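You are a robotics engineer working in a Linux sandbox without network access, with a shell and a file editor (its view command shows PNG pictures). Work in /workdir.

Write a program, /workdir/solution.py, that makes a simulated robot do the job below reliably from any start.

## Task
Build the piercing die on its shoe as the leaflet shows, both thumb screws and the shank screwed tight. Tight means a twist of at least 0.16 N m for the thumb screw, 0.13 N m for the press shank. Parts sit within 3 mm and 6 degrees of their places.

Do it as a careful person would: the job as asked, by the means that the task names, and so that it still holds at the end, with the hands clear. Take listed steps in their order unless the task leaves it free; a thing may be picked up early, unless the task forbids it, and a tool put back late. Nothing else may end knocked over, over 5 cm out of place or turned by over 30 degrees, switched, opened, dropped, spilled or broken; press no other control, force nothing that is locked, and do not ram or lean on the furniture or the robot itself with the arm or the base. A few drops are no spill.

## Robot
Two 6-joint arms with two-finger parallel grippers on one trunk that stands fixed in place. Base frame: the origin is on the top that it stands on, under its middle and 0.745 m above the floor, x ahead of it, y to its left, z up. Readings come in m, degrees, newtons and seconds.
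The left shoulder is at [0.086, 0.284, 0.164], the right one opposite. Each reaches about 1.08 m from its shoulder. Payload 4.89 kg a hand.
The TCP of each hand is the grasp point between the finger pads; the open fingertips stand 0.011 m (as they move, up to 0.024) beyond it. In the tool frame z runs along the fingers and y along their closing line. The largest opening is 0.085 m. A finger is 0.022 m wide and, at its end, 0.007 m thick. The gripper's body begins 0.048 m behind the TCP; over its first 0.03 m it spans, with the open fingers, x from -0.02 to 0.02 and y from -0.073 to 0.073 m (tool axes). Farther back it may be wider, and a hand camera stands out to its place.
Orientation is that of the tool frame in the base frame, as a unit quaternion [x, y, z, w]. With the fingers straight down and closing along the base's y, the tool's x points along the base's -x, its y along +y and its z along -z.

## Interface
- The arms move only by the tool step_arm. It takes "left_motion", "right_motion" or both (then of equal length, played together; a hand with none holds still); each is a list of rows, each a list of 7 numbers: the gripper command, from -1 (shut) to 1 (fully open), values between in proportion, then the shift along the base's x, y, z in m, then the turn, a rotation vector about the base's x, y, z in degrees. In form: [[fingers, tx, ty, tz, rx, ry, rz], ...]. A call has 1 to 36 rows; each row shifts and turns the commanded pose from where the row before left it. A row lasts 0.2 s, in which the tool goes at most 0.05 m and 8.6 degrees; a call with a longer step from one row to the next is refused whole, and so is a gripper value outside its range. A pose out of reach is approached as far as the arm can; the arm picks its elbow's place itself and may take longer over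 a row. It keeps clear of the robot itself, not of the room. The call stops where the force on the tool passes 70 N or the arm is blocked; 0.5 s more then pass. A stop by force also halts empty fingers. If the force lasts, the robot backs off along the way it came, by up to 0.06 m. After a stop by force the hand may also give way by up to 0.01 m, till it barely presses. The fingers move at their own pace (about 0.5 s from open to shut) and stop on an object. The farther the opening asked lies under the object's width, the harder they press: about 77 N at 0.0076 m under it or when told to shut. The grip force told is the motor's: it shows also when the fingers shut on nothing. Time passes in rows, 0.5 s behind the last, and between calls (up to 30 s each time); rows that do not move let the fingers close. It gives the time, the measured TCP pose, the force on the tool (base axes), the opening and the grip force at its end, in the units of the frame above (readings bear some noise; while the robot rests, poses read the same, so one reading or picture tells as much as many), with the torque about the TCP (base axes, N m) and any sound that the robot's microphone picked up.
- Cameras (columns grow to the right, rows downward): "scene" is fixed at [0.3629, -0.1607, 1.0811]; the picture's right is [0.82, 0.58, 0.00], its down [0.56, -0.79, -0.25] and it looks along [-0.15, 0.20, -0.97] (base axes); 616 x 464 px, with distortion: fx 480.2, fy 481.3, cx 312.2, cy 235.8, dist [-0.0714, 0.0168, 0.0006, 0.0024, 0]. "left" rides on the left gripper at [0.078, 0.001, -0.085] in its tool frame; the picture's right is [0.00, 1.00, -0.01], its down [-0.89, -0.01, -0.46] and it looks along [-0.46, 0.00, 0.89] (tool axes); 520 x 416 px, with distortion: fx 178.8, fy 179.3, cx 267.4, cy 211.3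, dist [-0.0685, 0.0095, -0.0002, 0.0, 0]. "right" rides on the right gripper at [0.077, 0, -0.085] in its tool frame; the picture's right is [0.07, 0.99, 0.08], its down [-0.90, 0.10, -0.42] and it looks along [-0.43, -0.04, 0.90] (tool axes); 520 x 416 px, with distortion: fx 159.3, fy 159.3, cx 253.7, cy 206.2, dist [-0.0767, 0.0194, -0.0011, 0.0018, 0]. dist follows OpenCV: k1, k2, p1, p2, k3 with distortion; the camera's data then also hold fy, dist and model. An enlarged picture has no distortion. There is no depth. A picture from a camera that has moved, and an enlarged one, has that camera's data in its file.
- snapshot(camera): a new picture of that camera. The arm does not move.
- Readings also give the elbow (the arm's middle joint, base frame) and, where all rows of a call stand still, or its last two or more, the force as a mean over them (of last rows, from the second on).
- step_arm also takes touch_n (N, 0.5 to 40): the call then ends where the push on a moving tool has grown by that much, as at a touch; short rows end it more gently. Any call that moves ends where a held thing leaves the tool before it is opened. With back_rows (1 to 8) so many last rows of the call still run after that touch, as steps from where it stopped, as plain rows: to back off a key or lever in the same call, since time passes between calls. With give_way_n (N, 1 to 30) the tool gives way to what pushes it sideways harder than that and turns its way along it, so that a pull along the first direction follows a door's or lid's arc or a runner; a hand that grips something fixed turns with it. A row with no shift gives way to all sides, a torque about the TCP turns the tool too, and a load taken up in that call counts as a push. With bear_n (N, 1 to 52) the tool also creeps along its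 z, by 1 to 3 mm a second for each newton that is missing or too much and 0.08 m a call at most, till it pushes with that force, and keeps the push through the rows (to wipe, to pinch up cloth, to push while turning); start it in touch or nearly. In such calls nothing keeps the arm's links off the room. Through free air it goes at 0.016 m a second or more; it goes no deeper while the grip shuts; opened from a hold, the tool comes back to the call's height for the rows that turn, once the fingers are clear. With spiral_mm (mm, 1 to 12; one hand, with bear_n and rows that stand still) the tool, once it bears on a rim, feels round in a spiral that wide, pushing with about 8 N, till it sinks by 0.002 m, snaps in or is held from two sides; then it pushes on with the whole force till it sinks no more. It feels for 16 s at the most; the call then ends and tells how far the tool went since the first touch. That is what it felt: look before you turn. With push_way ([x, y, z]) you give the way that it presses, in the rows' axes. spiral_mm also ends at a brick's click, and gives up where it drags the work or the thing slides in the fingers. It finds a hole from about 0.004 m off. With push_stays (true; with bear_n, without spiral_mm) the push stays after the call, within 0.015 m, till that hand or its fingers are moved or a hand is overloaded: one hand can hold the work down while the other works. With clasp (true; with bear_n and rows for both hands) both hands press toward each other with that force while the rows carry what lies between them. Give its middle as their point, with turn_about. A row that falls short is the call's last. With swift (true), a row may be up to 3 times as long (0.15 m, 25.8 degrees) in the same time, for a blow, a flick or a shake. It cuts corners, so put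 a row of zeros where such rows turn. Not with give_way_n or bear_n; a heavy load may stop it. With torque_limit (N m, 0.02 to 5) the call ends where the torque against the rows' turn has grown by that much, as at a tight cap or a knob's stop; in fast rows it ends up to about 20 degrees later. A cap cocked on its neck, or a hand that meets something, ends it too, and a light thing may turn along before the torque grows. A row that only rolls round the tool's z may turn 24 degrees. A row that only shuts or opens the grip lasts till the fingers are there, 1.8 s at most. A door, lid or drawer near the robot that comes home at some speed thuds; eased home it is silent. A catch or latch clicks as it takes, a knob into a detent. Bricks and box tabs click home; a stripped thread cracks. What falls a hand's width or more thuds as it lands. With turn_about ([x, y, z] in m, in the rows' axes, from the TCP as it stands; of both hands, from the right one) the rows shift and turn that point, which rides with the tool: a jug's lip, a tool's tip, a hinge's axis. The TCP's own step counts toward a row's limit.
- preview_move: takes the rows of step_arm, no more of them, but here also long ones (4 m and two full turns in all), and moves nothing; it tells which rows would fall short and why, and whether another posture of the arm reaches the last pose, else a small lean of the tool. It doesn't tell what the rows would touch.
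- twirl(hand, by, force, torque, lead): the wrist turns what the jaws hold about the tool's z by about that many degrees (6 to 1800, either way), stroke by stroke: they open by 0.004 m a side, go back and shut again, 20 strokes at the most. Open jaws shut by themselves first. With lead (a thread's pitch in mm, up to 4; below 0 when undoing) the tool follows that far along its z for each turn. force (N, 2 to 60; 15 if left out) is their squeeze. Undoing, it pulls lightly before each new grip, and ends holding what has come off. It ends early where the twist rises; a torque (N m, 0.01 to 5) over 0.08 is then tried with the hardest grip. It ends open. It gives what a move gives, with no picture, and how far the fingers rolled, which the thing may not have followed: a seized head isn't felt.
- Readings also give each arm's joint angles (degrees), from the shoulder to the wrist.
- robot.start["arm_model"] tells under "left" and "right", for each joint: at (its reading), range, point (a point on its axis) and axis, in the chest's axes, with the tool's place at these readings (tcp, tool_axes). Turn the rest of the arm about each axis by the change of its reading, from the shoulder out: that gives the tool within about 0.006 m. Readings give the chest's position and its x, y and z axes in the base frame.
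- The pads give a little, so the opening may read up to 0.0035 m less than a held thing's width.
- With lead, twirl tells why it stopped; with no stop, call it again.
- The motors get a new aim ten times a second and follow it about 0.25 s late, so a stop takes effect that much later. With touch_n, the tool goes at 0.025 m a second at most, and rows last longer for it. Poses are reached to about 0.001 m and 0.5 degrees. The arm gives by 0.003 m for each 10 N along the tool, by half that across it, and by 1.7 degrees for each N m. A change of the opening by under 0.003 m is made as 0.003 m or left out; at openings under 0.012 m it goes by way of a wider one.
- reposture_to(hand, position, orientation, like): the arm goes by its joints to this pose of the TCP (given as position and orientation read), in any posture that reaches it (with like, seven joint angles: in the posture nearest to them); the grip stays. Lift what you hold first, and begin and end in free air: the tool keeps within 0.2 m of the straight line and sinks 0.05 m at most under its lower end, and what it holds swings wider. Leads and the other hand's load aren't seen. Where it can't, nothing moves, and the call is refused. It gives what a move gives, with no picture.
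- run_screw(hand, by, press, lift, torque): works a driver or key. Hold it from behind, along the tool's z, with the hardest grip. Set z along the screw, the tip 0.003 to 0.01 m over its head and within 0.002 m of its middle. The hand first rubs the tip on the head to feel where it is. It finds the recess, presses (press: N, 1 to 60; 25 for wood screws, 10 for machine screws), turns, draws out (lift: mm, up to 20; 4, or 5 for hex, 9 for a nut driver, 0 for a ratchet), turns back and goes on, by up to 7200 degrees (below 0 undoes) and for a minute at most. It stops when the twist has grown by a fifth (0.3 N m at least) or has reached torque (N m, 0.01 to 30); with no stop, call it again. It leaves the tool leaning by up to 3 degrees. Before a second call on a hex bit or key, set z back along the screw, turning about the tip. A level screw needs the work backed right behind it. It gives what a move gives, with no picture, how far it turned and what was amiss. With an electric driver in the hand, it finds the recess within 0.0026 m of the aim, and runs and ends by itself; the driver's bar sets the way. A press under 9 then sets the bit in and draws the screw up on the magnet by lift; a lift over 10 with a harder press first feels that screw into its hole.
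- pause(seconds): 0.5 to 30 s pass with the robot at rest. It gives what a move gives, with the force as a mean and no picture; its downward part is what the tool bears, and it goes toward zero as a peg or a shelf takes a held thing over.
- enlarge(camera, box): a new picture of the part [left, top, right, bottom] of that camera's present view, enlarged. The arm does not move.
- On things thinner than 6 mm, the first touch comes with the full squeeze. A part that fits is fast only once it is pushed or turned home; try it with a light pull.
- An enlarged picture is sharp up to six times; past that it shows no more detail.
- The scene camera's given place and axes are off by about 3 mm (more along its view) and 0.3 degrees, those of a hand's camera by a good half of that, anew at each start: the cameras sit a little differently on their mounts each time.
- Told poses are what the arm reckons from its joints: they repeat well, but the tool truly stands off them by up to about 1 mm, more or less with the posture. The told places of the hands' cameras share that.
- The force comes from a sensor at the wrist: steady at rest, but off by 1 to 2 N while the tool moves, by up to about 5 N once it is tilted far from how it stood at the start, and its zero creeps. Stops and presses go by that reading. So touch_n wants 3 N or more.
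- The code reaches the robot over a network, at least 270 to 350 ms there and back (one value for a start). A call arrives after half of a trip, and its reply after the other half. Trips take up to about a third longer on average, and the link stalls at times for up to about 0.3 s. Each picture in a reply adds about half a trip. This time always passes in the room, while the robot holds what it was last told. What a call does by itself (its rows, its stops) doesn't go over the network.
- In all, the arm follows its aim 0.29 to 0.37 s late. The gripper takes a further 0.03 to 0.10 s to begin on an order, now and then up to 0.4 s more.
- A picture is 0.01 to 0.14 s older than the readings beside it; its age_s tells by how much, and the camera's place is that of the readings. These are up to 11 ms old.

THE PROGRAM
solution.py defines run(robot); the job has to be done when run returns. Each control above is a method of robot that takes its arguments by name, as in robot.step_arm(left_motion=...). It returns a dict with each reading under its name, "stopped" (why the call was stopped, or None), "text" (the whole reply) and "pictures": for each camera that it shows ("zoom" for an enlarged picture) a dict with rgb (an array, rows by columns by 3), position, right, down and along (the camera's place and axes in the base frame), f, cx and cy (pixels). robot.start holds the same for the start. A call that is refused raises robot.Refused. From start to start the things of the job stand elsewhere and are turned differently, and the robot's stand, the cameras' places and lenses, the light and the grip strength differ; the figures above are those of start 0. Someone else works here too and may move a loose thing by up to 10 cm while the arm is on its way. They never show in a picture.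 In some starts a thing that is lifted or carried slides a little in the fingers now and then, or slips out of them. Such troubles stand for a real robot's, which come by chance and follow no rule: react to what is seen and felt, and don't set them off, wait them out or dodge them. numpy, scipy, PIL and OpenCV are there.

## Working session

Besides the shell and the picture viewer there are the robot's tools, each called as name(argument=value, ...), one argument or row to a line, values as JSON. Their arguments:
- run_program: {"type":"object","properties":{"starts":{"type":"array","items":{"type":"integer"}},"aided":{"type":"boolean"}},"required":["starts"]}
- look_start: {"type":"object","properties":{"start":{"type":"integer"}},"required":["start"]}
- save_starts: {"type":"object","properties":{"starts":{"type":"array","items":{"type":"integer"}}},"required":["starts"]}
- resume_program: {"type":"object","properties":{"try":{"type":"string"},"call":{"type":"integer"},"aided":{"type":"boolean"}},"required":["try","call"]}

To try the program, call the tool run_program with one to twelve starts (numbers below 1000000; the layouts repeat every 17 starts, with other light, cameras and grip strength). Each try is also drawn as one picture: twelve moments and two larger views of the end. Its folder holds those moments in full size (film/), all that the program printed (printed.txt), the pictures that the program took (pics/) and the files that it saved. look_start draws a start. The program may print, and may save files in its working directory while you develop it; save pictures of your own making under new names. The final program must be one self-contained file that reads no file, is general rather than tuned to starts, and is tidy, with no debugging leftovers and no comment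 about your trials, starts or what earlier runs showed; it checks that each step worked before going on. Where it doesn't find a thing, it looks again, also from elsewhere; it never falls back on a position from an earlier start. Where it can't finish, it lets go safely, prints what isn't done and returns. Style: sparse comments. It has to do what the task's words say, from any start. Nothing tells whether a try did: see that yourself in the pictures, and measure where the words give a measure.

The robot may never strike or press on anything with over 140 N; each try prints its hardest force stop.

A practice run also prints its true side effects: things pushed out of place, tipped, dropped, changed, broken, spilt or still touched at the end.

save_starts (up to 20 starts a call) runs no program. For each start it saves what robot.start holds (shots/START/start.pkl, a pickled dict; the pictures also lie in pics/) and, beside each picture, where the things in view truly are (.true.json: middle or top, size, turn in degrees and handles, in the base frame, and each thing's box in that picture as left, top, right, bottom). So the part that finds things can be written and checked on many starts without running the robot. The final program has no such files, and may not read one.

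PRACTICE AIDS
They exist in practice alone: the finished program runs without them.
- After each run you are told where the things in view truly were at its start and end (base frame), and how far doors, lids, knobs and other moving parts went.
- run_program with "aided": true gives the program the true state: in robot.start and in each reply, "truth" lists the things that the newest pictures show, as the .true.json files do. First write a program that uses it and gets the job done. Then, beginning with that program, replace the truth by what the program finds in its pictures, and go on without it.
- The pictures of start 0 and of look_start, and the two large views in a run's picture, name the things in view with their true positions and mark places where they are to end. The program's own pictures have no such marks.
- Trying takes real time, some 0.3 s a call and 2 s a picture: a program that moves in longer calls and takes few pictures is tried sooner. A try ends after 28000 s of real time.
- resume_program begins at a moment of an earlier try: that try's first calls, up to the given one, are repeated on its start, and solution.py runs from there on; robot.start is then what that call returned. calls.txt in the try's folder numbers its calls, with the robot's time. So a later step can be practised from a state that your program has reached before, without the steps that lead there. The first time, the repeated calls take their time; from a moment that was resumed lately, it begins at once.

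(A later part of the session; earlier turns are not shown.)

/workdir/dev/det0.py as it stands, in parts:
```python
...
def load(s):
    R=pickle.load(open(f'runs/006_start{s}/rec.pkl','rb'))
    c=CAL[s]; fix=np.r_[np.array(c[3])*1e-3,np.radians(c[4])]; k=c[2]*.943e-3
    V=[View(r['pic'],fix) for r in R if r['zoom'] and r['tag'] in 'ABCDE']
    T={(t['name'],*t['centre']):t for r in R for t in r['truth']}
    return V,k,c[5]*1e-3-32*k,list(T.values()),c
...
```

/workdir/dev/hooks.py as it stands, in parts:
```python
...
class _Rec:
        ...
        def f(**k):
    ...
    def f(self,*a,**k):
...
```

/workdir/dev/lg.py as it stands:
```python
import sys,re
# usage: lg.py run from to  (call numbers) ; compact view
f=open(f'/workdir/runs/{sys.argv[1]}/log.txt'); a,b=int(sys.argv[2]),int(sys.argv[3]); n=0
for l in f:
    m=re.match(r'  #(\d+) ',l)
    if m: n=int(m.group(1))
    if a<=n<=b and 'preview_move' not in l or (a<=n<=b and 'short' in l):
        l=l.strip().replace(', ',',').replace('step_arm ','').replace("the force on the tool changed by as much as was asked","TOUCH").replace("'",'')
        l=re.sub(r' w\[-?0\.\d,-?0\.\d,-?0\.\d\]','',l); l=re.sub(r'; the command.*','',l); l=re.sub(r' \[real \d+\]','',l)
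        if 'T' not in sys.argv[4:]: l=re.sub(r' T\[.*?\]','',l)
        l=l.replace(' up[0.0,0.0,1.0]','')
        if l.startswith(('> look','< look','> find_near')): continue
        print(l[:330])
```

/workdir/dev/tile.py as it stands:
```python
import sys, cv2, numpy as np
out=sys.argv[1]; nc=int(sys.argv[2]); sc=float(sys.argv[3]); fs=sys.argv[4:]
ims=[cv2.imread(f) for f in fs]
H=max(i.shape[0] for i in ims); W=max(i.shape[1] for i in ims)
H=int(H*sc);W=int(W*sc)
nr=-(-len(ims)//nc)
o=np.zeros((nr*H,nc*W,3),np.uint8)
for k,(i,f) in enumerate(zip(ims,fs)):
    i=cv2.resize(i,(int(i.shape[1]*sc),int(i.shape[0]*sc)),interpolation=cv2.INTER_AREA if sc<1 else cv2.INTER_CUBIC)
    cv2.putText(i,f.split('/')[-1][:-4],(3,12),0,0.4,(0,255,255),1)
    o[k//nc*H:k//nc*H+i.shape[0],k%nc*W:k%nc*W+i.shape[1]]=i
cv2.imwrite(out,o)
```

run_program(
  starts=[22,27,29,30,31,32,33,34,35,36],
  aided=true,
)

```text
start 22: the program ran to its end; ended at 1756 s after 711 calls; force stops 0; side effects: none; picture: runs/015_start22/film.png
truly, at the start (base frame, m): guide pillar middle [0.232, -0.32, 0.052], turned 87.0 degrees; die button middle [0.137, 0.262, 0.005], turned 101.0 degrees; spacer ring middle [0.293, 0.048, 0.002], turned 86.0 degrees; die spring middle [0.053, 0.192, 0.012], turned 106.0 degrees; piercing punch middle [0.241, 0.255, 0.029], turned 24.0 degrees; guide pillar middle [0.219, -0.262, 0.052], turned 132.0 degrees; die button middle [0.262, 0.175, 0.005], turned 118.0 degrees; spacer ring middle [0.233, 0.056, 0.002], turned 123.0 degrees; die spring middle [0.216, 0.115, 0.012], turned 81.0 degrees; piercing punch middle [0.288, 0.27, 0.029], turned -167.0 degrees; gauge pin middle [0.206, -0.204, 0.013], turned 132.0 degrees;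 gauge pin middle [0.267, -0.251, 0.013], turned 78.0 degrees; gauge pin middle [0.254, -0.194, 0.013], turned -124.0 degrees; stripper plate middle [0.019, -0.185, 0.017], turned 98.0 degrees; punch plate middle [0.132, -0.186, 0.018], turned -112.0 degrees; top plate middle [-0.012, 0.184, 0.0], turned 88.0 degrees
truly, at the end (base frame, m): guide pillar middle [0.141, -0.049, 0.052], turned 80.0 degrees; die button middle [0.14, 0.043, 0.024], turned 97.0 degrees; spacer ring middle [0.14, -0.05, 0.033], turned 72.0 degrees; die spring middle [0.14, 0.084, 0.069], turned 93.0 degrees; piercing punch middle [0.14, 0.043, 0.076], turned 146.0 degrees; guide pillar middle [0.14, 0.085, 0.052], turned 147.0 degrees; die button middle [0.141, -0.007, 0.024], turned 103.0 degrees; spacer ring middle [0.14, 0.084, 0.033], turned 102.0 degrees; die spring middle [0.141, -0.049, 0.069], turned 169.0 degrees; piercing punch middle [0.14, -0.006, 0.076], turned 12.0 degrees; gauge pin middle [0.178, -0.024, 0.026], turned -147.0 degrees; gauge pin middle [0.177, 0.061, 0.026], turned 70.0 degrees; gauge pin middle [0.103, 0.017, 0.026], turned 39.0 degrees; stripper plate middle [0.14, 0.018, 0.046], turned 90.0 degrees; punch plate middle [0.14, 0.019, 0.092], turned -90.0 degrees; top plate middle [0.14, 0.018, 0.104], turned 91.0 degrees

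start 27: the program ran to its end; ended at 40 s after 16 calls; force stops 0; side effects: none; picture: runs/015_start27/film.png
truly, at the start (base frame, m): guide pillar middle [0.243, -0.262, 0.054], turned 163.0 degrees; die button middle [0.293, 0.204, 0.009], turned 81.0 degrees; spacer ring middle [0.243, 0.157, 0.007], turned 63.0 degrees; die spring middle [0.051, 0.16, 0.016], turned 64.0 degrees; piercing punch middle [0.249, 0.336, 0.033], turned -109.0 degrees; guide pillar middle [0.231, -0.208, 0.054], turned 128.0 degrees; die button middle [0.302, 0.118, 0.009], turned 75.0 degrees; spacer ring middle [0.256, 0.064, 0.007], turned 85.0 degrees; die spring middle [0.241, 0.249, 0.016], turned 60.0 degrees; piercing punch middle [0.293, 0.351, 0.033], turned 19.0 degrees; gauge pin middle [0.22, -0.154, 0.018], turned -106.0 degrees; gauge pin middle [0.277, -0.199, 0.018], turned 83.0 degrees; gauge pin middle [0.265, -0.144, 0.018], turned 68.0 degrees; stripper plate middle [0.053, -0.204, 0.021], turned 107.0 degrees; punch plate middle [0.114, -0.186, 0.022], turned 109.0 degrees; top plate middle [0.057, 0.27, 0.005], turned 142.0 degrees
truly, at the end (base frame, m): guide pillar middle [0.243, -0.262, 0.054], turned 163.0 degrees; die button middle [0.293, 0.204, 0.009], turned 81.0 degrees; spacer ring middle [0.243, 0.157, 0.007], turned 63.0 degrees; die spring middle [0.051, 0.16, 0.016], turned 64.0 degrees; piercing punch middle [0.249, 0.336, 0.033], turned -109.0 degrees; guide pillar middle [0.231, -0.208, 0.054], turned 128.0 degrees; die button middle [0.302, 0.118, 0.009], turned 75.0 degrees; spacer ring middle [0.256, 0.064, 0.007], turned 85.0 degrees; die spring middle [0.241, 0.249, 0.016], turned 60.0 degrees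; piercing punch middle [0.293, 0.351, 0.033], turned 19.0 degrees; gauge pin middle [0.22, -0.154, 0.018], turned -106.0 degrees; gauge pin middle [0.277, -0.199, 0.018], turned 83.0 degrees; gauge pin middle [0.265, -0.144, 0.018], turned 68.0 degrees; stripper plate middle [0.053, -0.204, 0.021], turned 107.0 degrees; punch plate middle [0.114, -0.186, 0.022], turned 109.0 degrees; top plate middle [0.057, 0.27, 0.005], turned 142.0 degrees
<run_path>.Trouble: the shoe was not found

start 29: the program ran to its end; ended at 1560 s after 640 calls; force stops 0; side effects: none; picture: runs/015_start29/film.png
truly, at the start (base frame, m): guide pillar middle [0.26, -0.288, 0.052], turned 155.0 degrees; die button middle [0.311, -0.079, 0.007], turned 90.0 degrees; spacer ring middle [0.206, 0.258, 0.004], turned 106.0 degrees; die spring middle [0.083, 0.188, 0.013], turned 98.0 degrees; piercing punch middle [0.3, 0.188, 0.03], turned 15.0 degrees; guide pillar middle [0.269, -0.232, 0.052], turned -173.0 degrees; die button middle [0.258, 0.087, 0.007], turned 59.0 degrees; spacer ring middle [0.303, 0.012, 0.004], turned 90.0 degrees; die spring middle [0.344, -0.038, 0.013], turned 100.0 degrees; piercing punch middle [0.347, 0.18, 0.03], turned -11.0 degrees; gauge pin middle [0.278, -0.177, 0.015], turned 1.0 degrees; gauge pin middle [0.316, -0.24, 0.015], turned -134.0 degrees; gauge pin middle [0.325, -0.184, 0.015], turned 151.0 degrees; stripper plate middle [0.104, -0.218, 0.019], turned -99.0 degrees; punch plate middle [0.022, -0.223, 0.02], turned -112.0 degrees; top plate middle [0.021, 0.173, 0.002], turned 85.0 degrees
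truly, at the end (base frame, m): guide pillar middle [0.161, -0.069, 0.052], turned 162.0 degrees; die button middle [0.172, 0.018, 0.025], turned 124.0 degrees; spacer ring middle [0.177, 0.058, 0.034], turned 130.0 degrees; die spring middle [0.177, 0.058, 0.068], turned 78.0 degrees; piercing punch middle [0.166, -0.028, 0.075], turned 27.0 degrees; guide pillar middle [0.177, 0.058, 0.052], turned -175.0 degrees; die button middle [0.166, -0.029, 0.025], turned 8.0 degrees; spacer ring middle [0.161, -0.069, 0.034], turned 20.0 degrees; die spring middle [0.161, -0.069, 0.068], turned 83.0 degrees; piercing punch middle [0.172, 0.019, 0.075], turned 5.0 degrees; gauge pin middle [0.2, -0.05, 0.027], turned 92.0 degrees; gauge pin middle [0.209, 0.031, 0.027], turned -17.0 degrees; gauge pin middle [0.133, -0.002, 0.027], turned 113.0 degrees; stripper plate middle [0.169, -0.006, 0.046], turned -97.0 degrees; punch plate middle [0.169, -0.005, 0.09], turned -97.0 degrees; top plate middle [0.169, -0.005, 0.102], turned 84.0 degrees

start 30: the program ran to its end; ended at 615 s after 319 calls; force stops 0; side effects: none; picture: runs/015_start30/film.png
truly, at the start (base frame, m): guide pillar middle [0.21, -0.227, 0.051], turned 163.0 degrees; die button middle [0.309, 0.083, 0.006], turned 94.0 degrees; spacer ring middle [0.258, -0.03, 0.004], turned 107.0 degrees; die spring middle [0.05, 0.109, 0.013], turned 93.0 degrees; piercing punch middle [0.203, 0.245, 0.03], turned 134.0 degrees; guide pillar middle [0.207, -0.171, 0.051], turned -19.0 degrees; die button middle [0.258, 0.095, 0.006], turned 101.0 degrees; spacer ring middle [0.307, 0.004, 0.004], turned 59.0 degrees; die spring middle [0.006, 0.162, 0.013], turned 97.0 degrees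; piercing punch middle [0.25, 0.247, 0.03], turned -119.0 degrees; gauge pin middle [0.204, -0.115, 0.015], turned 151.0 degrees; gauge pin middle [0.254, -0.168, 0.015], turned -177.0 degrees; gauge pin middle [0.251, -0.112, 0.015], turned -109.0 degrees; stripper plate middle [0.022, -0.201, 0.019], turned -99.0 degrees; punch plate middle [-0.062, -0.177, 0.02], turned -89.0 degrees; thumb screw middle [0.247, 0.303, 0.019], turned -141.0 degrees
truly, at the end (base frame, m): guide pillar middle [0.14, -0.047, 0.051], turned 164.0 degrees; die button middle [0.139, -0.007, 0.025], turned 88.0 degrees; spacer ring middle [0.137, 0.08, 0.033], turned 95.0 degrees; die spring middle [0.136, 0.08, 0.067], turned -164.0 degrees; piercing punch middle [0.203, 0.245, 0.03], turned 134.0 degrees; guide pillar middle [0.136, 0.081, 0.051], turned -10.0 degrees; die button middle [0.138, 0.04, 0.025], turned 111.0 degrees; spacer ring middle [0.14, -0.047, 0.033], turned 50.0 degrees; die spring middle [0.14, -0.047, 0.067], turned 105.0 degrees; piercing punch middle [0.25, 0.247, 0.03], turned -119.0 degrees; gauge pin middle [0.175, -0.022, 0.027], turned 63.0 degrees; gauge pin middle [0.173, 0.058, 0.027], turned -9.0 degrees; gauge pin middle [0.103, 0.016, 0.027], turned 73.0 degrees; stripper plate middle [0.138, 0.016, 0.046], turned -88.0 degrees; punch plate middle [-0.062, -0.177, 0.02], turned -89.0 degrees; top plate middle [0.007, 0.265, 0.002], turned 75.0 degrees
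<run_path>.Trouble: no hand can get at the punch plate

start 31: the program ran to its end; ended at 1682 s after 667 calls; force stops 0; side effects: none; picture: runs/015_start31/film.png
truly, at the start (base frame, m): guide pillar middle [0.245, -0.259, 0.057], turned -130.0 degrees; die button middle [0.279, -0.031, 0.011], turned 98.0 degrees; spacer ring middle [0.328, -0.024, 0.008], turned 82.0 degrees; die spring middle [0.207, 0.159, 0.018], turned 113.0 degrees; piercing punch middle [0.246, 0.238, 0.035], turned -131.0 degrees; guide pillar middle [0.257, -0.203, 0.057], turned -167.0 degrees; die button middle [0.248, -0.086, 0.011], turned 93.0 degrees; spacer ring middle [0.32, 0.108, 0.008], turned 88.0 degrees; die spring middle [0.12, 0.251, 0.018], turned 76.0 degrees; piercing punch middle [0.293, 0.242, 0.035], turned 95.0 degrees; gauge pin middle [0.269, -0.147, 0.02], turned 83.0 degrees; gauge pin middle [0.304, -0.213, 0.02], turned -80.0 degrees; gauge pin middle [0.316, -0.157, 0.02], turned 48.0 degrees; stripper plate middle [0.079, -0.224, 0.024], turned -88.0 degrees; punch plate middle [0.152, -0.186, 0.025], turned -79.0 degrees; top plate middle [0.009, 0.192, 0.006], turned 121.0 degrees
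truly, at the end (base frame, m): guide pillar middle [0.152, 0.079, 0.057], turned -122.0 degrees; die button middle [0.153, 0.037, 0.03], turned 79.0 degrees; spacer ring middle [0.152, 0.078, 0.039], turned 63.0 degrees; die spring middle [0.155, -0.051, 0.073], turned 85.0 degrees; piercing punch middle [0.152, 0.038, 0.081], turned -122.0 degrees; guide pillar middle [0.155, -0.052, 0.057], turned -168.0 degrees; die button middle [0.154, -0.011, 0.03], turned 88.0 degrees; spacer ring middle [0.155, -0.052, 0.039], turned 19.0 degrees; die spring middle [0.152, 0.079, 0.073], turned 67.0 degrees; piercing punch middle [0.154, -0.009, 0.081], turned -77.0 degrees; gauge pin middle [0.189, 0.055, 0.032], turned 129.0 degrees; gauge pin middle [0.191, -0.028, 0.032], turned 120.0 degrees; gauge pin middle [0.117, 0.012, 0.032], turned -112.0 degrees; stripper plate middle [0.153, 0.013, 0.051], turned -89.0 degrees; punch plate middle [0.153, 0.015, 0.096], turned -88.0 degrees; top plate middle [0.153, 0.015, 0.108], turned 92.0 degrees

start 32: the program ran to its end; ended at 1364 s after 579 calls; force stops 0; side effects: ds screw1 is still touched; picture: runs/015_start32/film.png
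truly, at the start (base frame, m): guide pillar middle [0.229, -0.289, 0.059], turned 120.0 degrees; die button middle [0.176, 0.299, 0.011], turned 69.0 degrees; spacer ring middle [0.273, -0.048, 0.008], turned 46.0 degrees; die spring middle [0.059, 0.211, 0.018], turned 91.0 degrees; piercing punch middle [0.253, 0.268, 0.036], turned 48.0 degrees; guide pillar middle [0.235, -0.229, 0.059], turned 121.0 degrees; die button middle [0.225, -0.017, 0.011], turned 96.0 degrees; spacer ring middle [0.341, -0.005, 0.008], turned 66.0 degrees; die spring middle [0.257, 0.069, 0.018], turned 125.0 degrees; piercing punch middle [0.302, 0.273, 0.036], turned -99.0 degrees; gauge pin middle [0.241, -0.17, 0.02], turned -6.0 degrees; gauge pin middle [0.285, -0.235, 0.02], turned -137.0 degrees; gauge pin middle [0.291, -0.175, 0.02], turned -76.0 degrees; stripper plate middle [-0.01, -0.214, 0.022], turned -117.0 degrees; punch plate middle [0.078, -0.211, 0.023], turned 68.0 degrees; top plate middle [-0.001, 0.222, 0.006], turned 86.0 degrees
truly, at the end (base frame, m): guide pillar middle [0.165, 0.082, 0.059], turned 143.0 degrees; spacer ring middle [0.164, 0.083, 0.04], turned 37.0 degrees; piercing punch middle [0.162, 0.038, 0.084], turned -15.0 degrees; guide pillar middle [0.156, -0.053, 0.059], turned 165.0 degrees; die button middle [0.161, 0.041, 0.031], turned 158.0 degrees; spacer ring middle [0.155, -0.053, 0.04], turned 46.0 degrees; die spring middle [0.156, -0.054, 0.076], turned 32.0 degrees; piercing punch middle [0.159, -0.012, 0.084], turned -105.0 degrees; gauge pin middle [0.194, -0.03, 0.033], turned 78.0 degrees; gauge pin middle [0.2, 0.056, 0.033], turned 39.0 degrees; gauge pin middle [0.122, 0.018, 0.033], turned 105.0 degrees; stripper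 plate middle [0.16, 0.014, 0.053], turned -94.0 degrees; punch plate middle [0.161, 0.013, 0.1], turned 86.0 degrees; top plate middle [0.161, 0.013, 0.112], turned 87.0 degrees; thumb screw middle [0.158, -0.033, 0.119], turned 152.0 degrees; thumb screw middle [0.165, 0.055, 0.163], turned -74.0 degrees
<run_path>.Trouble: the thumb screw does not go into its place

start 33: the program ran to its end; ended at 1723 s after 689 calls; force stops 0; side effects: none; picture: runs/015_start33/film.png
truly, at the start (base frame, m): guide pillar middle [0.191, -0.269, 0.056], turned -128.0 degrees; die button middle [0.252, 0.053, 0.009], turned 69.0 degrees; spacer ring middle [0.277, -0.014, 0.006], turned 111.0 degrees; die spring middle [0.118, 0.177, 0.016], turned 70.0 degrees; piercing punch middle [0.281, 0.178, 0.034], turned 106.0 degrees; guide pillar middle [0.175, -0.212, 0.056], turned 143.0 degrees; die button middle [0.113, 0.25, 0.009], turned 69.0 degrees; spacer ring middle [0.313, 0.083, 0.006], turned 57.0 degrees; die spring middle [0.317, -0.103, 0.016], turned 49.0 degrees; piercing punch middle [0.329, 0.189, 0.034], turned -132.0 degrees; gauge pin middle [0.159, -0.154, 0.018], turned -52.0 degrees; gauge pin middle [0.223, -0.198, 0.018], turned -83.0 degrees; gauge pin middle [0.207, -0.141, 0.018], turned 74.0 degrees; stripper plate middle [0.023, -0.205, 0.023], turned -114.0 degrees; punch plate middle [-0.026, -0.157, 0.024], turned -121.0 degrees; top plate middle [0.039, 0.183, 0.004], turned 55.0 degrees
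truly, at the end (base frame, m): guide pillar middle [0.157, 0.073, 0.056], turned -106.0 degrees; die button middle [0.151, -0.02, 0.029], turned 52.0 degrees; spacer ring middle [0.157, 0.072, 0.038], turned 99.0 degrees; die spring middle [0.158, 0.073, 0.073], turned 61.0 degrees; piercing punch middle [0.151, -0.019, 0.081], turned -128.0 degrees; guide pillar middle [0.147, -0.062, 0.056], turned 142.0 degrees; die button middle [0.154, 0.03, 0.029], turned 55.0 degrees; spacer ring middle [0.147, -0.062, 0.038], turned -11.0 degrees; die spring middle [0.147, -0.062, 0.073], turned 34.0 degrees; piercing punch middle [0.154, 0.031, 0.081], turned 165.0 degrees; gauge pin middle [0.187, -0.04, 0.031], turned 20.0 degrees; gauge pin middle [0.193, 0.045, 0.031], turned 71.0 degrees; gauge pin middle [0.115, 0.008, 0.031], turned -128.0 degrees; stripper plate middle [0.152, 0.005, 0.05], turned -95.0 degrees; punch plate middle [0.152, 0.006, 0.097], turned -94.0 degrees; top plate middle [0.153, 0.007, 0.109], turned 86.0 degrees

start 34: the program ran to its end; ended at 1589 s after 627 calls; force stops 0; side effects: none; picture: runs/015_start34/film.png
truly, at the start (base frame, m): guide pillar middle [0.225, -0.335, 0.052], turned 137.0 degrees; die button middle [0.204, -0.139, 0.006], turned 107.0 degrees; spacer ring middle [0.274, 0.027, 0.004], turned 89.0 degrees; die spring middle [0.266, -0.054, 0.013], turned 86.0 degrees; piercing punch middle [0.235, 0.193, 0.03], turned 38.0 degrees; guide pillar middle [0.231, -0.278, 0.052], turned -24.0 degrees; die button middle [0.086, 0.227, 0.006], turned 70.0 degrees; spacer ring middle [0.317, 0.09, 0.004], turned 50.0 degrees; die spring middle [0.014, 0.281, 0.013], turned 112.0 degrees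; piercing punch middle [0.28, 0.177, 0.03], turned 177.0 degrees; gauge pin middle [0.237, -0.221, 0.015], turned -24.0 degrees; gauge pin middle [0.278, -0.283, 0.015], turned 180.0 degrees; gauge pin middle [0.284, -0.226, 0.015], turned 7.0 degrees; stripper plate middle [0.08, -0.141, 0.02], turned -51.0 degrees; punch plate middle [-0.025, -0.177, 0.021], turned -80.0 degrees; top plate middle [0.024, 0.179, 0.002], turned 120.0 degrees
truly, at the end (base frame, m): guide pillar middle [0.154, -0.057, 0.052], turned 145.0 degrees; die button middle [0.156, -0.017, 0.025], turned 110.0 degrees; spacer ring middle [0.158, 0.072, 0.034], turned 68.0 degrees; die spring middle [0.154, -0.058, 0.068], turned 75.0 degrees; piercing punch middle [0.157, 0.032, 0.076], turned -22.0 degrees; guide pillar middle [0.157, 0.072, 0.052], turned -12.0 degrees; die button middle [0.157, 0.031, 0.025], turned 55.0 degrees; spacer ring middle [0.155, -0.058, 0.034], turned -22.0 degrees; die spring middle [0.157, 0.072, 0.068], turned 94.0 degrees; piercing punch middle [0.155, -0.016, 0.076], turned -58.0 degrees; gauge pin middle [0.192, -0.035, 0.027], turned 19.0 degrees; gauge pin middle [0.193, 0.047, 0.027], turned -3.0 degrees; gauge pin middle [0.12, 0.007, 0.027], turned -174.0 degrees; stripper plate middle [0.156, 0.007, 0.046], turned 88.0 degrees; punch plate middle [0.156, 0.008, 0.091], turned -91.0 degrees; top plate middle [0.156, 0.008, 0.103], turned 88.0 degrees

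start 35: the program ran to its end; ended at 1666 s after 671 calls; force stops 0; side effects: none; picture: runs/015_start35/film.png
truly, at the start (base frame, m): guide pillar middle [0.215, -0.344, 0.049], turned -63.0 degrees; die button middle [0.036, 0.235, 0.004], turned 114.0 degrees; spacer ring middle [0.222, -0.085, 0.002], turned 64.0 degrees; die spring middle [0.131, 0.155, 0.011], turned 82.0 degrees; piercing punch middle [0.226, 0.27, 0.028], turned -33.0 degrees; guide pillar middle [0.222, -0.289, 0.049], turned 126.0 degrees; die button middle [0.308, -0.069, 0.004], turned 113.0 degrees; spacer ring middle [0.245, 0.078, 0.002], turned 63.0 degrees; die spring middle [0.188, -0.129, 0.011], turned 70.0 degrees; piercing punch middle [0.267, 0.247, 0.028], turned -133.0 degrees; gauge pin middle [0.229, -0.233, 0.013], turned 48.0 degrees; gauge pin middle [0.275, -0.239, 0.013], turned 153.0 degrees; stripper plate middle [0.096, -0.179, 0.016], turned -121.0 degrees; punch plate middle [-0.007, -0.158, 0.017], turned 87.0 degrees; top plate middle [0.047, 0.122, 0.0], turned 77.0 degrees; thumb screw middle [0.254, 0.318, 0.017], turned 172.0 degrees
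truly, at the end (base frame, m): guide pillar middle [0.143, 0.057, 0.049], turned -50.0 degrees; die button middle [0.139, 0.017, 0.023], turned 85.0 degrees; spacer ring middle [0.144, 0.057, 0.031], turned 37.0 degrees; die spring middle [0.13, -0.069, 0.065], turned 61.0 degrees; piercing punch middle [0.135, -0.028, 0.072], turned 73.0 degrees; guide pillar middle [0.131, -0.069, 0.049], turned 118.0 degrees; die button middle [0.135, -0.03, 0.023], turned 109.0 degrees; spacer ring middle [0.131, -0.068, 0.031], turned 38.0 degrees; die spring middle [0.144, 0.057, 0.065], turned 96.0 degrees; piercing punch middle [0.139, 0.018, 0.072], turned -17.0 degrees; gauge pin middle [0.168, -0.049, 0.025], turned 16.0 degrees; gauge pin middle [0.176, 0.03, 0.025], turned 142.0 degrees; gauge pin middle [0.102, -0.003, 0.025], turned -21.0 degrees; stripper plate middle [0.137, -0.006, 0.043], turned 84.0 degrees; punch plate middle [0.137, -0.005, 0.087], turned 84.0 degrees; top plate middle [0.137, -0.005, 0.098], turned 84.0 degrees

start 36: the program ran to its end; ended at 1471 s after 602 calls; force stops 0; side effects: none; picture: runs/015_start36/film.png
truly, at the start (base frame, m): guide pillar middle [0.268, -0.283, 0.051], turned -175.0 degrees; die button middle [0.155, 0.147, 0.005], turned 68.0 degrees; spacer ring middle [0.236, -0.144, 0.002], turned 150.0 degrees; die spring middle [0.352, 0.01, 0.012], turned 99.0 degrees; piercing punch middle [0.226, 0.201, 0.029], turned -163.0 degrees; guide pillar middle [0.277, -0.226, 0.051], turned -28.0 degrees; die button middle [0.277, 0.103, 0.005], turned 92.0 degrees; spacer ring middle [0.323, 0.089, 0.002], turned 104.0 degrees; die spring middle [0.077, 0.163, 0.012], turned 139.0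 degrees; piercing punch middle [0.274, 0.196, 0.029], turned 13.0 degrees; gauge pin middle [0.285, -0.17, 0.014], turned -160.0 degrees; gauge pin middle [0.324, -0.233, 0.014], turned 66.0 degrees; gauge pin middle [0.332, -0.177, 0.014], turned 160.0 degrees; stripper plate middle [0.05, -0.205, 0.018], turned -76.0 degrees; punch plate middle [0.124, -0.176, 0.019], turned -70.0 degrees; top plate middle [-0.027, 0.155, 0.001], turned 131.0 degrees
truly, at the end (base frame, m): guide pillar middle [0.162, 0.062, 0.051], turned -164.0 degrees; die button middle [0.166, 0.021, 0.024], turned 55.0 degrees; spacer ring middle [0.162, 0.062, 0.033], turned 113.0 degrees; die spring middle [0.174, -0.067, 0.067], turned 79.0 degrees; piercing punch middle [0.166, 0.02, 0.074], turned -141.0 degrees; guide pillar middle [0.174, -0.067, 0.051], turned -28.0 degrees; die button middle [0.17, -0.026, 0.024], turned 68.0 degrees; spacer ring middle [0.174, -0.067, 0.033], turned 45.0 degrees; die spring middle [0.162, 0.061, 0.067], turned 143.0 degrees; piercing punch middle [0.17, -0.027, 0.074], turned 39.0 degrees; gauge pin middle [0.208, -0.04, 0.026], turned -59.0 degrees; gauge pin middle [0.2, 0.041, 0.026], turned 63.0 degrees; gauge pin middle [0.132, -0.006, 0.026], turned -5.0 degrees; stripper plate middle [0.168, -0.003, 0.045], turned -85.0 degrees; punch plate middle [0.168, -0.004, 0.09], turned -85.0 degrees; top plate middle [0.168, -0.004, 0.101], turned 95.0 degrees
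```

```bash
cd /workdir
for s in 22 29 31 33; do ls runs/015_start$s/pics/*.png | tail -1; done > /tmp/l; python3 dev/tile.py dev/t.png 2 0.6 $(cat /tmp/l); python3 dev/lg.py 015_start27 1 20 | grep -v TRUTH | head -30; ls runs/015_start27/pics; grep -c SLID runs/015_*/log.txt; tail -qn1 runs/015_*/log.txt
```

```text
#2 r n7 g85.0 d[22.0,-185.4,0.0] w[0.0,0.0,20.0]  -> t3 p[408.7,-150.4,339.3] y20 lean[-0.1,-0.0] F[0.0,0.4,0.4] o85.3/0
#3 r n15 g85.0 d[-244.2,-89.0,360.7]  -> t7 p[164.5,-238.9,699.6] y20 lean[0.1,0.1] F[0.3,0.2,0.2] o85.3/0
#5 l n13 g85.0 d[-128.2,-399.3,47.9] w[0.0,0.0,-20.0]  -> t11 p[408.8,151.0,299.9] y-20 lean[0.1,-0.2] F[0.0,0.4,-0.6] o85.3/0
#6 l n16 g85.0 d[-244.3,88.4,400.1]  -> t15 p[163.6,238.6,699.7] y-20 lean[-0.2,0.2] F[0.4,0.4,-0.3] o85.3/0
> find_shoe right
#7 r n16 g85.0 d[219.6,117.8,-399.6] w[0.0,0.0,5.0]  -> t19 p[384.2,-121.1,300.4] y25 lean[0.2,-0.1] F[0.2,0.0,0.7] o85.3/0
#9 r n10 g85.0 d[-164.2,181.1,-80.4] w[-0.0,0.2,65.3]  -> t23 p[219.6,60.3,220.3] y90 lean[0.1,-0.2] F[0.0,-0.6,0.0] o85.3/0
#10 enlarge  {camera: right,box: [144,0,430,229]} ->  PIC1
#12 r n11 g85.0 d[-59.6,-60.3,-0.3] w[0.2,0.2,79.9]  -> t30 p[159.9,-0.4,220.5] y170 lean[-0.2,0.0] F[0.5,0.3,0.1] o85.3/0
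#13 enlarge  {camera: right,box: [127,43,381,246]} ->  PIC2
#15 r n20 g85.0 d[90.1,-39.6,-0.5] w[-0.1,-0.0,-149.8]  -> t40 p[250.2,-40.6,220.4] y20 lean[-0.1,0.6] F[0.2,0.6,-0.3] o85.3/0
#16 enlarge  {camera: right,box: [154,0,439,228]} ->  PIC3
! find_shoe TROUBLE the shoe was not found
Traceback (most recent call last):
File "solution.py",line 1376,in run
try: _run(_R)
~~~~^^^^
File "solution.py",line 1288,in run
job.build()
~~~~~~~~~^^
File "solution.py",line 1274,in build
self.take_stock()
~~~~~~~~~~~~~~~^^
File "solution.py",line 1032,in take_stock
self.find_shoe(self.mover.arms[0])
~~~~~~~~~~~~~~^^^^^^^^^^^^^^^^^^^^
File "solution.py",line 1350,in f
try: r=g(self,*a,**k)
~^^^^^^^^^^^^^
File "solution.py",line 958,in find_shoe
000_left.json
000_left.png
000_right.json
000_right.png
000_scene.json
000_scene.png
013_zoom.json
013_zoom.png
017_zoom.json
017_zoom.png
021_zoom.json
021_zoom.png
runs/015_start22/log.txt:0
runs/015_start27/log.txt:0
runs/015_start29/log.txt:0
runs/015_start30/log.txt:0
runs/015_start31/log.txt:0
runs/015_start32/log.txt:1
runs/015_start33/log.txt:1
runs/015_start34/log.txt:0
runs/015_start35/log.txt:0
runs/015_start36/log.txt:0
END real 2872 sim 1756
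END real 40 sim 40
END real 2317 sim 1560
END real 598 sim 615
END real 2820 sim 1682
END real 2174 sim 1364
END real 2813 sim 1723
END real 2495 sim 1589
END real 2607 sim 1665
END real 2616 sim 1471
```

View /workdir/dev/t.png

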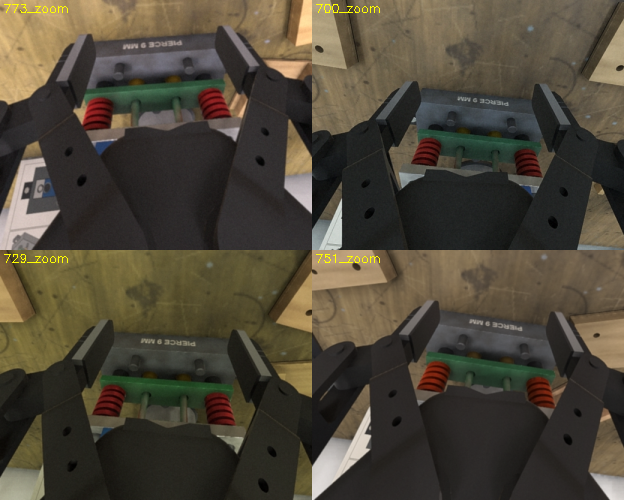

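```bash
cd /workdir; python3 dev/tile.py dev/t.png 3 0.8 runs/015_start27/pics/*zoom.png; ls runs/015_start31/film | tail -5; cat dev/replay.py
```

```text
07_775s.png
08_964s.png
09_1137s.png
10_1412s.png
11_1682s.png
import pickle,glob,json,re,time,sys
from PIL import Image
exec(''.join(open(f).read() for f in sorted(glob.glob('/workdir/dev/src/*.py'))))
np.set_printoptions(precision=2,suppress=True,linewidth=200)
KINDS={v.name:v for v in list(globals().values()) if isinstance(v,Kind)}
class Run:
    def __init__(s,name):
        s.name=name; s.d=f'/workdir/runs/{name}'; s.items=pickle.load(open(s.d+'/items.pkl','rb')); s.P=sorted(glob.glob(s.d+'/pics/*zoom.png'),key=lambda f:int(f.split('/')[-1].split('_')[0]))
    def pic(s,n):
        f=s.P[n-1]; j=json.load(open(f[:-3]+'json')); j=dict(j.get('camera',j) if isinstance(j.get('camera'),dict) else j); j['rgb']=np.array(Image.open(f).convert('RGB')); return j
    def un(s,x):
        if isinstance(x,tuple) and x and isinstance(x[0],str):
            if x[0]=='Thing': return Thing(KINDS.get(x[1],RACK),x[2].copy(),x[3].copy(),*x[4:])
            if x[0]=='Kind': return KINDS[x[1]]
            if x[0]=='View': v=View(s.pic(x[1]),x[2],x[3]); v.n=x[1]; return v
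            return x
        if isinstance(x,list): return [s.un(y) for y in x]
        return x
    def bench(s,item):
        b=Bench()
        for k,v in item['bench'].items(): setattr(b,k,s.un(v))
        return b
    def of(s,name): return [i for i in s.items if i['name']==name]
    def truth(s,upto):
        T=[];n=0
        for l in open(s.d+'/log.txt'):
            m=re.match(r'  #(\d+) ',l)
            if m: n=int(m[1])
            if n>upto: break
            m=re.match(r' +TRUTH (.*?) (\[.*?\]) yaw (\S+) tilt (\S+) (\[.*\])',l)
            if m: T.append(dict(name=m[1],c=np.array(eval(m[2])),yaw=float(m[3]),tilt=float(m[4]),z=eval(m[5]),n=n))
        return T
def runs(*pats): return [Run(d.split('/')[-1]) for p in pats for d in sorted(glob.glob(f'/workdir/runs/{p}*'))]
def draw(view,edges,col=(0,255,0),img=None):
    img=view.rgb.clip(0,255).astype(np.uint8).copy() if img is None else img
    for p in view.project(edges[:,:3]): cv2.circle(img,tuple(int(round(v)) for v in p),1,col,-1)
    return img
def sheet(imgs,cols,scale=1.0,f='/workdir/dev/t.png'):
    imgs=[cv2.resize(i,None,fx=scale,fy=scale,interpolation=cv2.INTER_AREA) for i in imgs]; h=max(i.shape[0] for i in imgs); w=max(i.shape[1] for i in imgs)
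    o=np.zeros((h*-(-len(imgs)//cols),w*cols,3),np.uint8)
    for k,i in enumerate(imgs): o[k//cols*h:k//cols*h+i.shape[0],k%cols*w:k%cols*w+i.shape[1]]=i
    Image.fromarray(o).save(f)
```

View /workdir/dev/t.png

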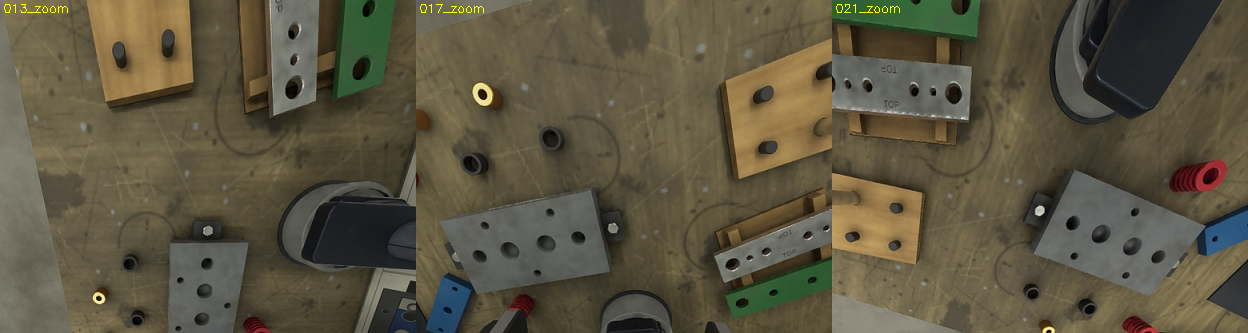

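save_starts(
  starts=[27,30,37,38,39,40,41,42,43,44,45,46,47,48,49,50,51,52,53,54],
)

```text
shots/27: start.pkl, pics/000_scene.true.json, pics/000_right.true.json, pics/000_left.true.json
shots/30: start.pkl, pics/000_scene.true.json, pics/000_right.true.json, pics/000_left.true.json
shots/37: start.pkl, pics/000_scene.true.json, pics/000_right.true.json, pics/000_left.true.json
shots/38: start.pkl, pics/000_scene.true.json, pics/000_right.true.json, pics/000_left.true.json
shots/39: start.pkl, pics/000_scene.true.json, pics/000_right.true.json, pics/000_left.true.json
shots/40: start.pkl, pics/000_scene.true.json, pics/000_right.true.json, pics/000_left.true.json
shots/41: start.pkl, pics/000_scene.true.json, pics/000_right.true.json, pics/000_left.true.json
shots/42: start.pkl, pics/000_scene.true.json, pics/000_right.true.json, pics/000_left.true.json
shots/43: start.pkl, pics/000_scene.true.json, pics/000_right.true.json, pics/000_left.true.json
shots/44: start.pkl, pics/000_scene.true.json, pics/000_right.true.json, pics/000_left.true.json
shots/45: start.pkl, pics/000_scene.true.json, pics/000_right.true.json, pics/000_left.true.json
shots/46: start.pkl, pics/000_scene.true.json, pics/000_right.true.json, pics/000_left.true.json
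shots/47: start.pkl, pics/000_scene.true.json, pics/000_right.true.json, pics/000_left.true.json
shots/48: start.pkl, pics/000_scene.true.json, pics/000_right.true.json, pics/000_left.true.json
shots/49: start.pkl, pics/000_scene.true.json, pics/000_right.true.json, pics/000_left.true.json
shots/50: start.pkl, pics/000_scene.true.json, pics/000_right.true.json, pics/000_left.true.json
shots/51: start.pkl, pics/000_scene.true.json, pics/000_right.true.json, pics/000_left.true.json
shots/52: start.pkl, pics/000_scene.true.json, pics/000_right.true.json, pics/000_left.true.json
shots/53: start.pkl, pics/000_scene.true.json, pics/000_right.true.json, pics/000_left.true.json
shots/54: start.pkl, pics/000_scene.true.json, pics/000_right.true.json, pics/000_left.true.json
```

```bash
cd /workdir; ls shots/27/pics; python3 -c "
import json
j=json.load(open('shots/27/pics/000_scene.true.json')); print(type(j),len(j)); print(j[0] if isinstance(j,list) else {k:str(v)[:600] for k,v in j.items()})"
```

```text
000_left.json
000_left.png
000_left.true.json
000_right.json
000_right.png
000_right.true.json
000_scene.json
000_scene.png
000_scene.true.json
<class 'dict'> 2
{'time_s': '0.0', 'things': "[{'name': 'guide pillar', 'centre': [0.243, -0.262, 0.054], 'size': [0.015, 0.015, 0.1], 'yaw': 163.0, 'tilt': 0, 'foot_top_z': [0.004, 0.104], 'box': [213, 355, 231, 388]}, {'name': 'die button', 'centre': [0.293, 0.204, 0.009], 'size': [0.02, 0.02, 0.022], 'yaw': 81.0, 'tilt': 0, 'foot_top_z': [-0.002, 0.02], 'box': [374, 203, 384, 217]}, {'name': 'spacer ring', 'centre': [0.243, 0.157, 0.007], 'size': [0.023, 0.023, 0.017], 'yaw': 63.0, 'tilt': 0, 'foot_top_z': [-0.002, 0.015], 'box': [341, 210, 352, 223]}, {'name': 'die spring', 'centre': [0.051, 0.16, 0.016], 'size': [0.03, 0.028, 0.035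],"}
```

save_starts(
  starts=[55,56,57,58,59,60,61,62,63,64,65,66,67,68,69,70,71,72,73,74],
)

```text
shots/55: start.pkl, pics/000_scene.true.json, pics/000_right.true.json, pics/000_left.true.json
shots/56: start.pkl, pics/000_scene.true.json, pics/000_right.true.json, pics/000_left.true.json
shots/57: start.pkl, pics/000_scene.true.json, pics/000_right.true.json, pics/000_left.true.json
shots/58: start.pkl, pics/000_scene.true.json, pics/000_right.true.json, pics/000_left.true.json
shots/59: start.pkl, pics/000_scene.true.json, pics/000_right.true.json, pics/000_left.true.json
shots/60: start.pkl, pics/000_scene.true.json, pics/000_right.true.json, pics/000_left.true.json
shots/61: start.pkl, pics/000_scene.true.json, pics/000_right.true.json, pics/000_left.true.json
shots/62: start.pkl, pics/000_scene.true.json, pics/000_right.true.json, pics/000_left.true.json
shots/63: start.pkl, pics/000_scene.true.json, pics/000_right.true.json, pics/000_left.true.json
shots/64: start.pkl, pics/000_scene.true.json, pics/000_right.true.json, pics/000_left.true.json
shots/65: start.pkl, pics/000_scene.true.json, pics/000_right.true.json, pics/000_left.true.json
shots/66: start.pkl, pics/000_scene.true.json, pics/000_right.true.json, pics/000_left.true.json
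shots/67: start.pkl, pics/000_scene.true.json, pics/000_right.true.json, pics/000_left.true.json
shots/68: start.pkl, pics/000_scene.true.json, pics/000_right.true.json, pics/000_left.true.json
shots/69: start.pkl, pics/000_scene.true.json, pics/000_right.true.json, pics/000_left.true.json
shots/70: start.pkl, pics/000_scene.true.json, pics/000_right.true.json, pics/000_left.true.json
shots/71: start.pkl, pics/000_scene.true.json, pics/000_right.true.json, pics/000_left.true.json
shots/72: start.pkl, pics/000_scene.true.json, pics/000_right.true.json, pics/000_left.true.json
shots/73: start.pkl, pics/000_scene.true.json, pics/000_right.true.json, pics/000_left.true.json
shots/74: start.pkl, pics/000_scene.true.json, pics/000_right.true.json, pics/000_left.true.json
```

save_starts(
  starts=[75,76,77,78,79,80,81,82,83,84,85,86,87,88,89,90,91,92,93,94],
)

```text
shots/75: start.pkl, pics/000_scene.true.json, pics/000_right.true.json, pics/000_left.true.json
shots/76: start.pkl, pics/000_scene.true.json, pics/000_right.true.json, pics/000_left.true.json
shots/77: start.pkl, pics/000_scene.true.json, pics/000_right.true.json, pics/000_left.true.json
shots/78: start.pkl, pics/000_scene.true.json, pics/000_right.true.json, pics/000_left.true.json
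shots/79: start.pkl, pics/000_scene.true.json, pics/000_right.true.json, pics/000_left.true.json
shots/80: start.pkl, pics/000_scene.true.json, pics/000_right.true.json, pics/000_left.true.json
shots/81: start.pkl, pics/000_scene.true.json, pics/000_right.true.json, pics/000_left.true.json
shots/82: start.pkl, pics/000_scene.true.json, pics/000_right.true.json, pics/000_left.true.json
shots/83: start.pkl, pics/000_scene.true.json, pics/000_right.true.json, pics/000_left.true.json
shots/84: start.pkl, pics/000_scene.true.json, pics/000_right.true.json, pics/000_left.true.json
shots/85: start.pkl, pics/000_scene.true.json, pics/000_right.true.json, pics/000_left.true.json
shots/86: start.pkl, pics/000_scene.true.json, pics/000_right.true.json, pics/000_left.true.json
shots/87: start.pkl, pics/000_scene.true.json, pics/000_right.true.json, pics/000_left.true.json
shots/88: start.pkl, pics/000_scene.true.json, pics/000_right.true.json, pics/000_left.true.json
shots/89: start.pkl, pics/000_scene.true.json, pics/000_right.true.json, pics/000_left.true.json
shots/90: start.pkl, pics/000_scene.true.json, pics/000_right.true.json, pics/000_left.true.json
shots/91: start.pkl, pics/000_scene.true.json, pics/000_right.true.json, pics/000_left.true.json
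shots/92: start.pkl, pics/000_scene.true.json, pics/000_right.true.json, pics/000_left.true.json
shots/93: start.pkl, pics/000_scene.true.json, pics/000_right.true.json, pics/000_left.true.json
shots/94: start.pkl, pics/000_scene.true.json, pics/000_right.true.json, pics/000_left.true.json
```

save_starts(
  starts=[95,96,97,98,99,100,101,102,103,104,105,106,107,108,109,110,111,112,113,114],
)

```text
shots/95: start.pkl, pics/000_scene.true.json, pics/000_right.true.json, pics/000_left.true.json
shots/96: start.pkl, pics/000_scene.true.json, pics/000_right.true.json, pics/000_left.true.json
shots/97: start.pkl, pics/000_scene.true.json, pics/000_right.true.json, pics/000_left.true.json
shots/98: start.pkl, pics/000_scene.true.json, pics/000_right.true.json, pics/000_left.true.json
shots/99: start.pkl, pics/000_scene.true.json, pics/000_right.true.json, pics/000_left.true.json
shots/100: start.pkl, pics/000_scene.true.json, pics/000_right.true.json, pics/000_left.true.json
shots/101: start.pkl, pics/000_scene.true.json, pics/000_right.true.json, pics/000_left.true.json
shots/102: start.pkl, pics/000_scene.true.json, pics/000_right.true.json, pics/000_left.true.json
shots/103: start.pkl, pics/000_scene.true.json, pics/000_right.true.json, pics/000_left.true.json
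shots/104: start.pkl, pics/000_scene.true.json, pics/000_right.true.json, pics/000_left.true.json
shots/105: start.pkl, pics/000_scene.true.json, pics/000_right.true.json, pics/000_left.true.json
shots/106: start.pkl, pics/000_scene.true.json, pics/000_right.true.json, pics/000_left.true.json
shots/107: start.pkl, pics/000_scene.true.json, pics/000_right.true.json, pics/000_left.true.json
shots/108: start.pkl, pics/000_scene.true.json, pics/000_right.true.json, pics/000_left.true.json
shots/109: start.pkl, pics/000_scene.true.json, pics/000_right.true.json, pics/000_left.true.json
shots/110: start.pkl, pics/000_scene.true.json, pics/000_right.true.json, pics/000_left.true.json
shots/111: start.pkl, pics/000_scene.true.json, pics/000_right.true.json, pics/000_left.true.json
shots/112: start.pkl, pics/000_scene.true.json, pics/000_right.true.json, pics/000_left.true.json
shots/113: start.pkl, pics/000_scene.true.json, pics/000_right.true.json, pics/000_left.true.json
shots/114: start.pkl, pics/000_scene.true.json, pics/000_right.true.json, pics/000_left.true.json
```

```bash
cd /workdir; cat > dev/shots.py <<'E'
import json,glob,pickle,numpy as np
def things(s):
    T=[]
    for c in ('scene','right','left'):
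        for t in json.load(open(f'/workdir/shots/{s}/pics/000_{c}.true.json'))['things']:
            if not any(u['name']==t['name'] and u['centre']==t['centre'] for u in T): T.append(t)
    return T
S=sorted(int(f.split('/')[-1]) for f in glob.glob('/workdir/shots/*'))
E
python3 -c "
exec(open('dev/shots.py').read())
from collections import defaultdict,Counter
D=defaultdict(list)
for s in S:
    for t in things(s): D[t['name']].append((*t['centre'],t['tilt'],t['size'][2],s))
for n,v in D.items():
    v=np.array(v); print('%-16s n%d x %.3f(%d) %.3f y %.3f(%d) %.3f(%d) z %.3f %.3f tilt %s h %.3f %.3f'%(n,len(v),v[:,0].min(),v[v[:,0].argmin(),-1],v[:,0].max(),v[:,1].min(),v[v[:,1].argmin(),-1],v[:,1].max(),v[v[:,1].argmax(),-1],v[:,2].min(),v[:,2].max(),dict(Counter(v[:,3].astype(int).tolist())),v[:,4].min(),v[:,4].max()))
for l in range(17):
    print(l,' '.join('%d:(%.0f,%.0f)'%(s,*(100*np.mean([t['centre'][:2] for t in things(s) if t['name']=='piercing punch'] or [[np.nan]*2],axis=0))) for s in S if s%17==l))
"
```

```text
guide pillar     n192 x 0.175(16) 0.304 y -0.400(9) -0.171(13) z 0.049 0.059 tilt {0: 192} h 0.100 0.108
die button       n194 x 0.036(1) 0.353 y -0.139(0) 0.299(15) z 0.002 0.011 tilt {0: 194} h 0.022 0.024
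spacer ring      n194 x 0.206(12) 0.369 y -0.144(2) 0.258(12) z -0.001 0.009 tilt {0: 194} h 0.017 0.018
die spring       n185 x 0.006(13) 0.352 y -0.129(1) 0.305(38) z 0.009 0.018 tilt {0: 185} h 0.035 0.038
piercing punch   n194 x 0.203(13) 0.351 y 0.177(0) 0.351(10) z 0.027 0.036 tilt {0: 194} h 0.057 0.062
gauge pin        n288 x 0.159(16) 0.345 y -0.346(9) -0.112(13) z 0.011 0.020 tilt {0: 288} h 0.028 0.030
stripper plate   n96 x -0.010(15) 0.129 y -0.256(8) -0.141(0) z 0.014 0.025 tilt {0: 96} h 0.007 0.008
punch plate      n96 x -0.062(13) 0.152 y -0.243(6) -0.143(11) z 0.015 0.026 tilt {0: 96} h 0.009 0.010
top plate        n95 x -0.070(8) 0.102 y 0.122(1) 0.270(10) z -0.003 0.007 tilt {0: 95} h 0.013 0.014
thumb screw      n17 x 0.200(81) 0.310 y 0.243(12) 0.318(1) z 0.017 0.020 tilt {0: 17} h 0.037 0.038
press shank      n1 x 0.260(104) 0.260 y 0.312(104) 0.312(104) z 0.031 0.031 tilt {0: 1} h 0.047 0.047
0 0:(26,18) 51:(26,18) 68:(26,18) 85:(26,18) 102:(26,18)
1 1:(25,26) 52:(25,26) 69:(25,26) 86:(25,26) 103:(25,26)
2 2:(25,20) 53:(25,20) 70:(25,20) 87:(25,20) 104:(25,20)
3 3:(24,21) 37:(24,21) 54:(24,21) 71:(24,21) 88:(24,21) 105:(24,21)
4 4:(29,20) 38:(29,20) 55:(29,20) 72:(29,20) 89:(29,20) 106:(29,20)
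5 5:(26,26) 39:(26,26) 56:(26,26) 73:(26,26) 90:(26,26) 107:(26,26)
6 6:(29,19) 40:(29,19) 57:(29,19) 74:(29,19) 91:(29,19) 108:(29,19)
7 7:(26,24) 41:(26,24) 58:(26,24) 75:(26,24) 92:(26,24) 109:(26,24)
8 8:(24,25) 42:(24,25) 59:(24,25) 76:(24,25) 93:(24,25) 110:(24,25)
9 9:(33,20) 43:(33,20) 60:(33,20) 77:(33,20) 94:(33,20) 111:(33,20)
10 10:(27,34) 27:(27,34) 44:(27,34) 61:(27,34) 78:(27,34) 95:(27,34) 112:(27,34)
11 11:(27,20) 45:(27,20) 62:(27,20) 79:(27,20) 96:(27,20) 113:(27,20)
12 12:(32,18) 46:(32,18) 63:(32,18) 80:(32,18) 97:(32,18) 114:(32,18)
13 13:(23,25) 30:(23,25) 47:(23,25) 64:(23,25) 81:(23,25) 98:(23,25)
14 14:(27,24) 48:(27,24) 65:(27,24) 82:(27,24) 99:(27,24)
15 15:(28,27) 49:(28,27) 66:(28,27) 83:(28,27) 100:(28,27)
16 16:(31,18) 50:(31,18) 67:(31,18) 84:(31,18) 101:(31,18)
```

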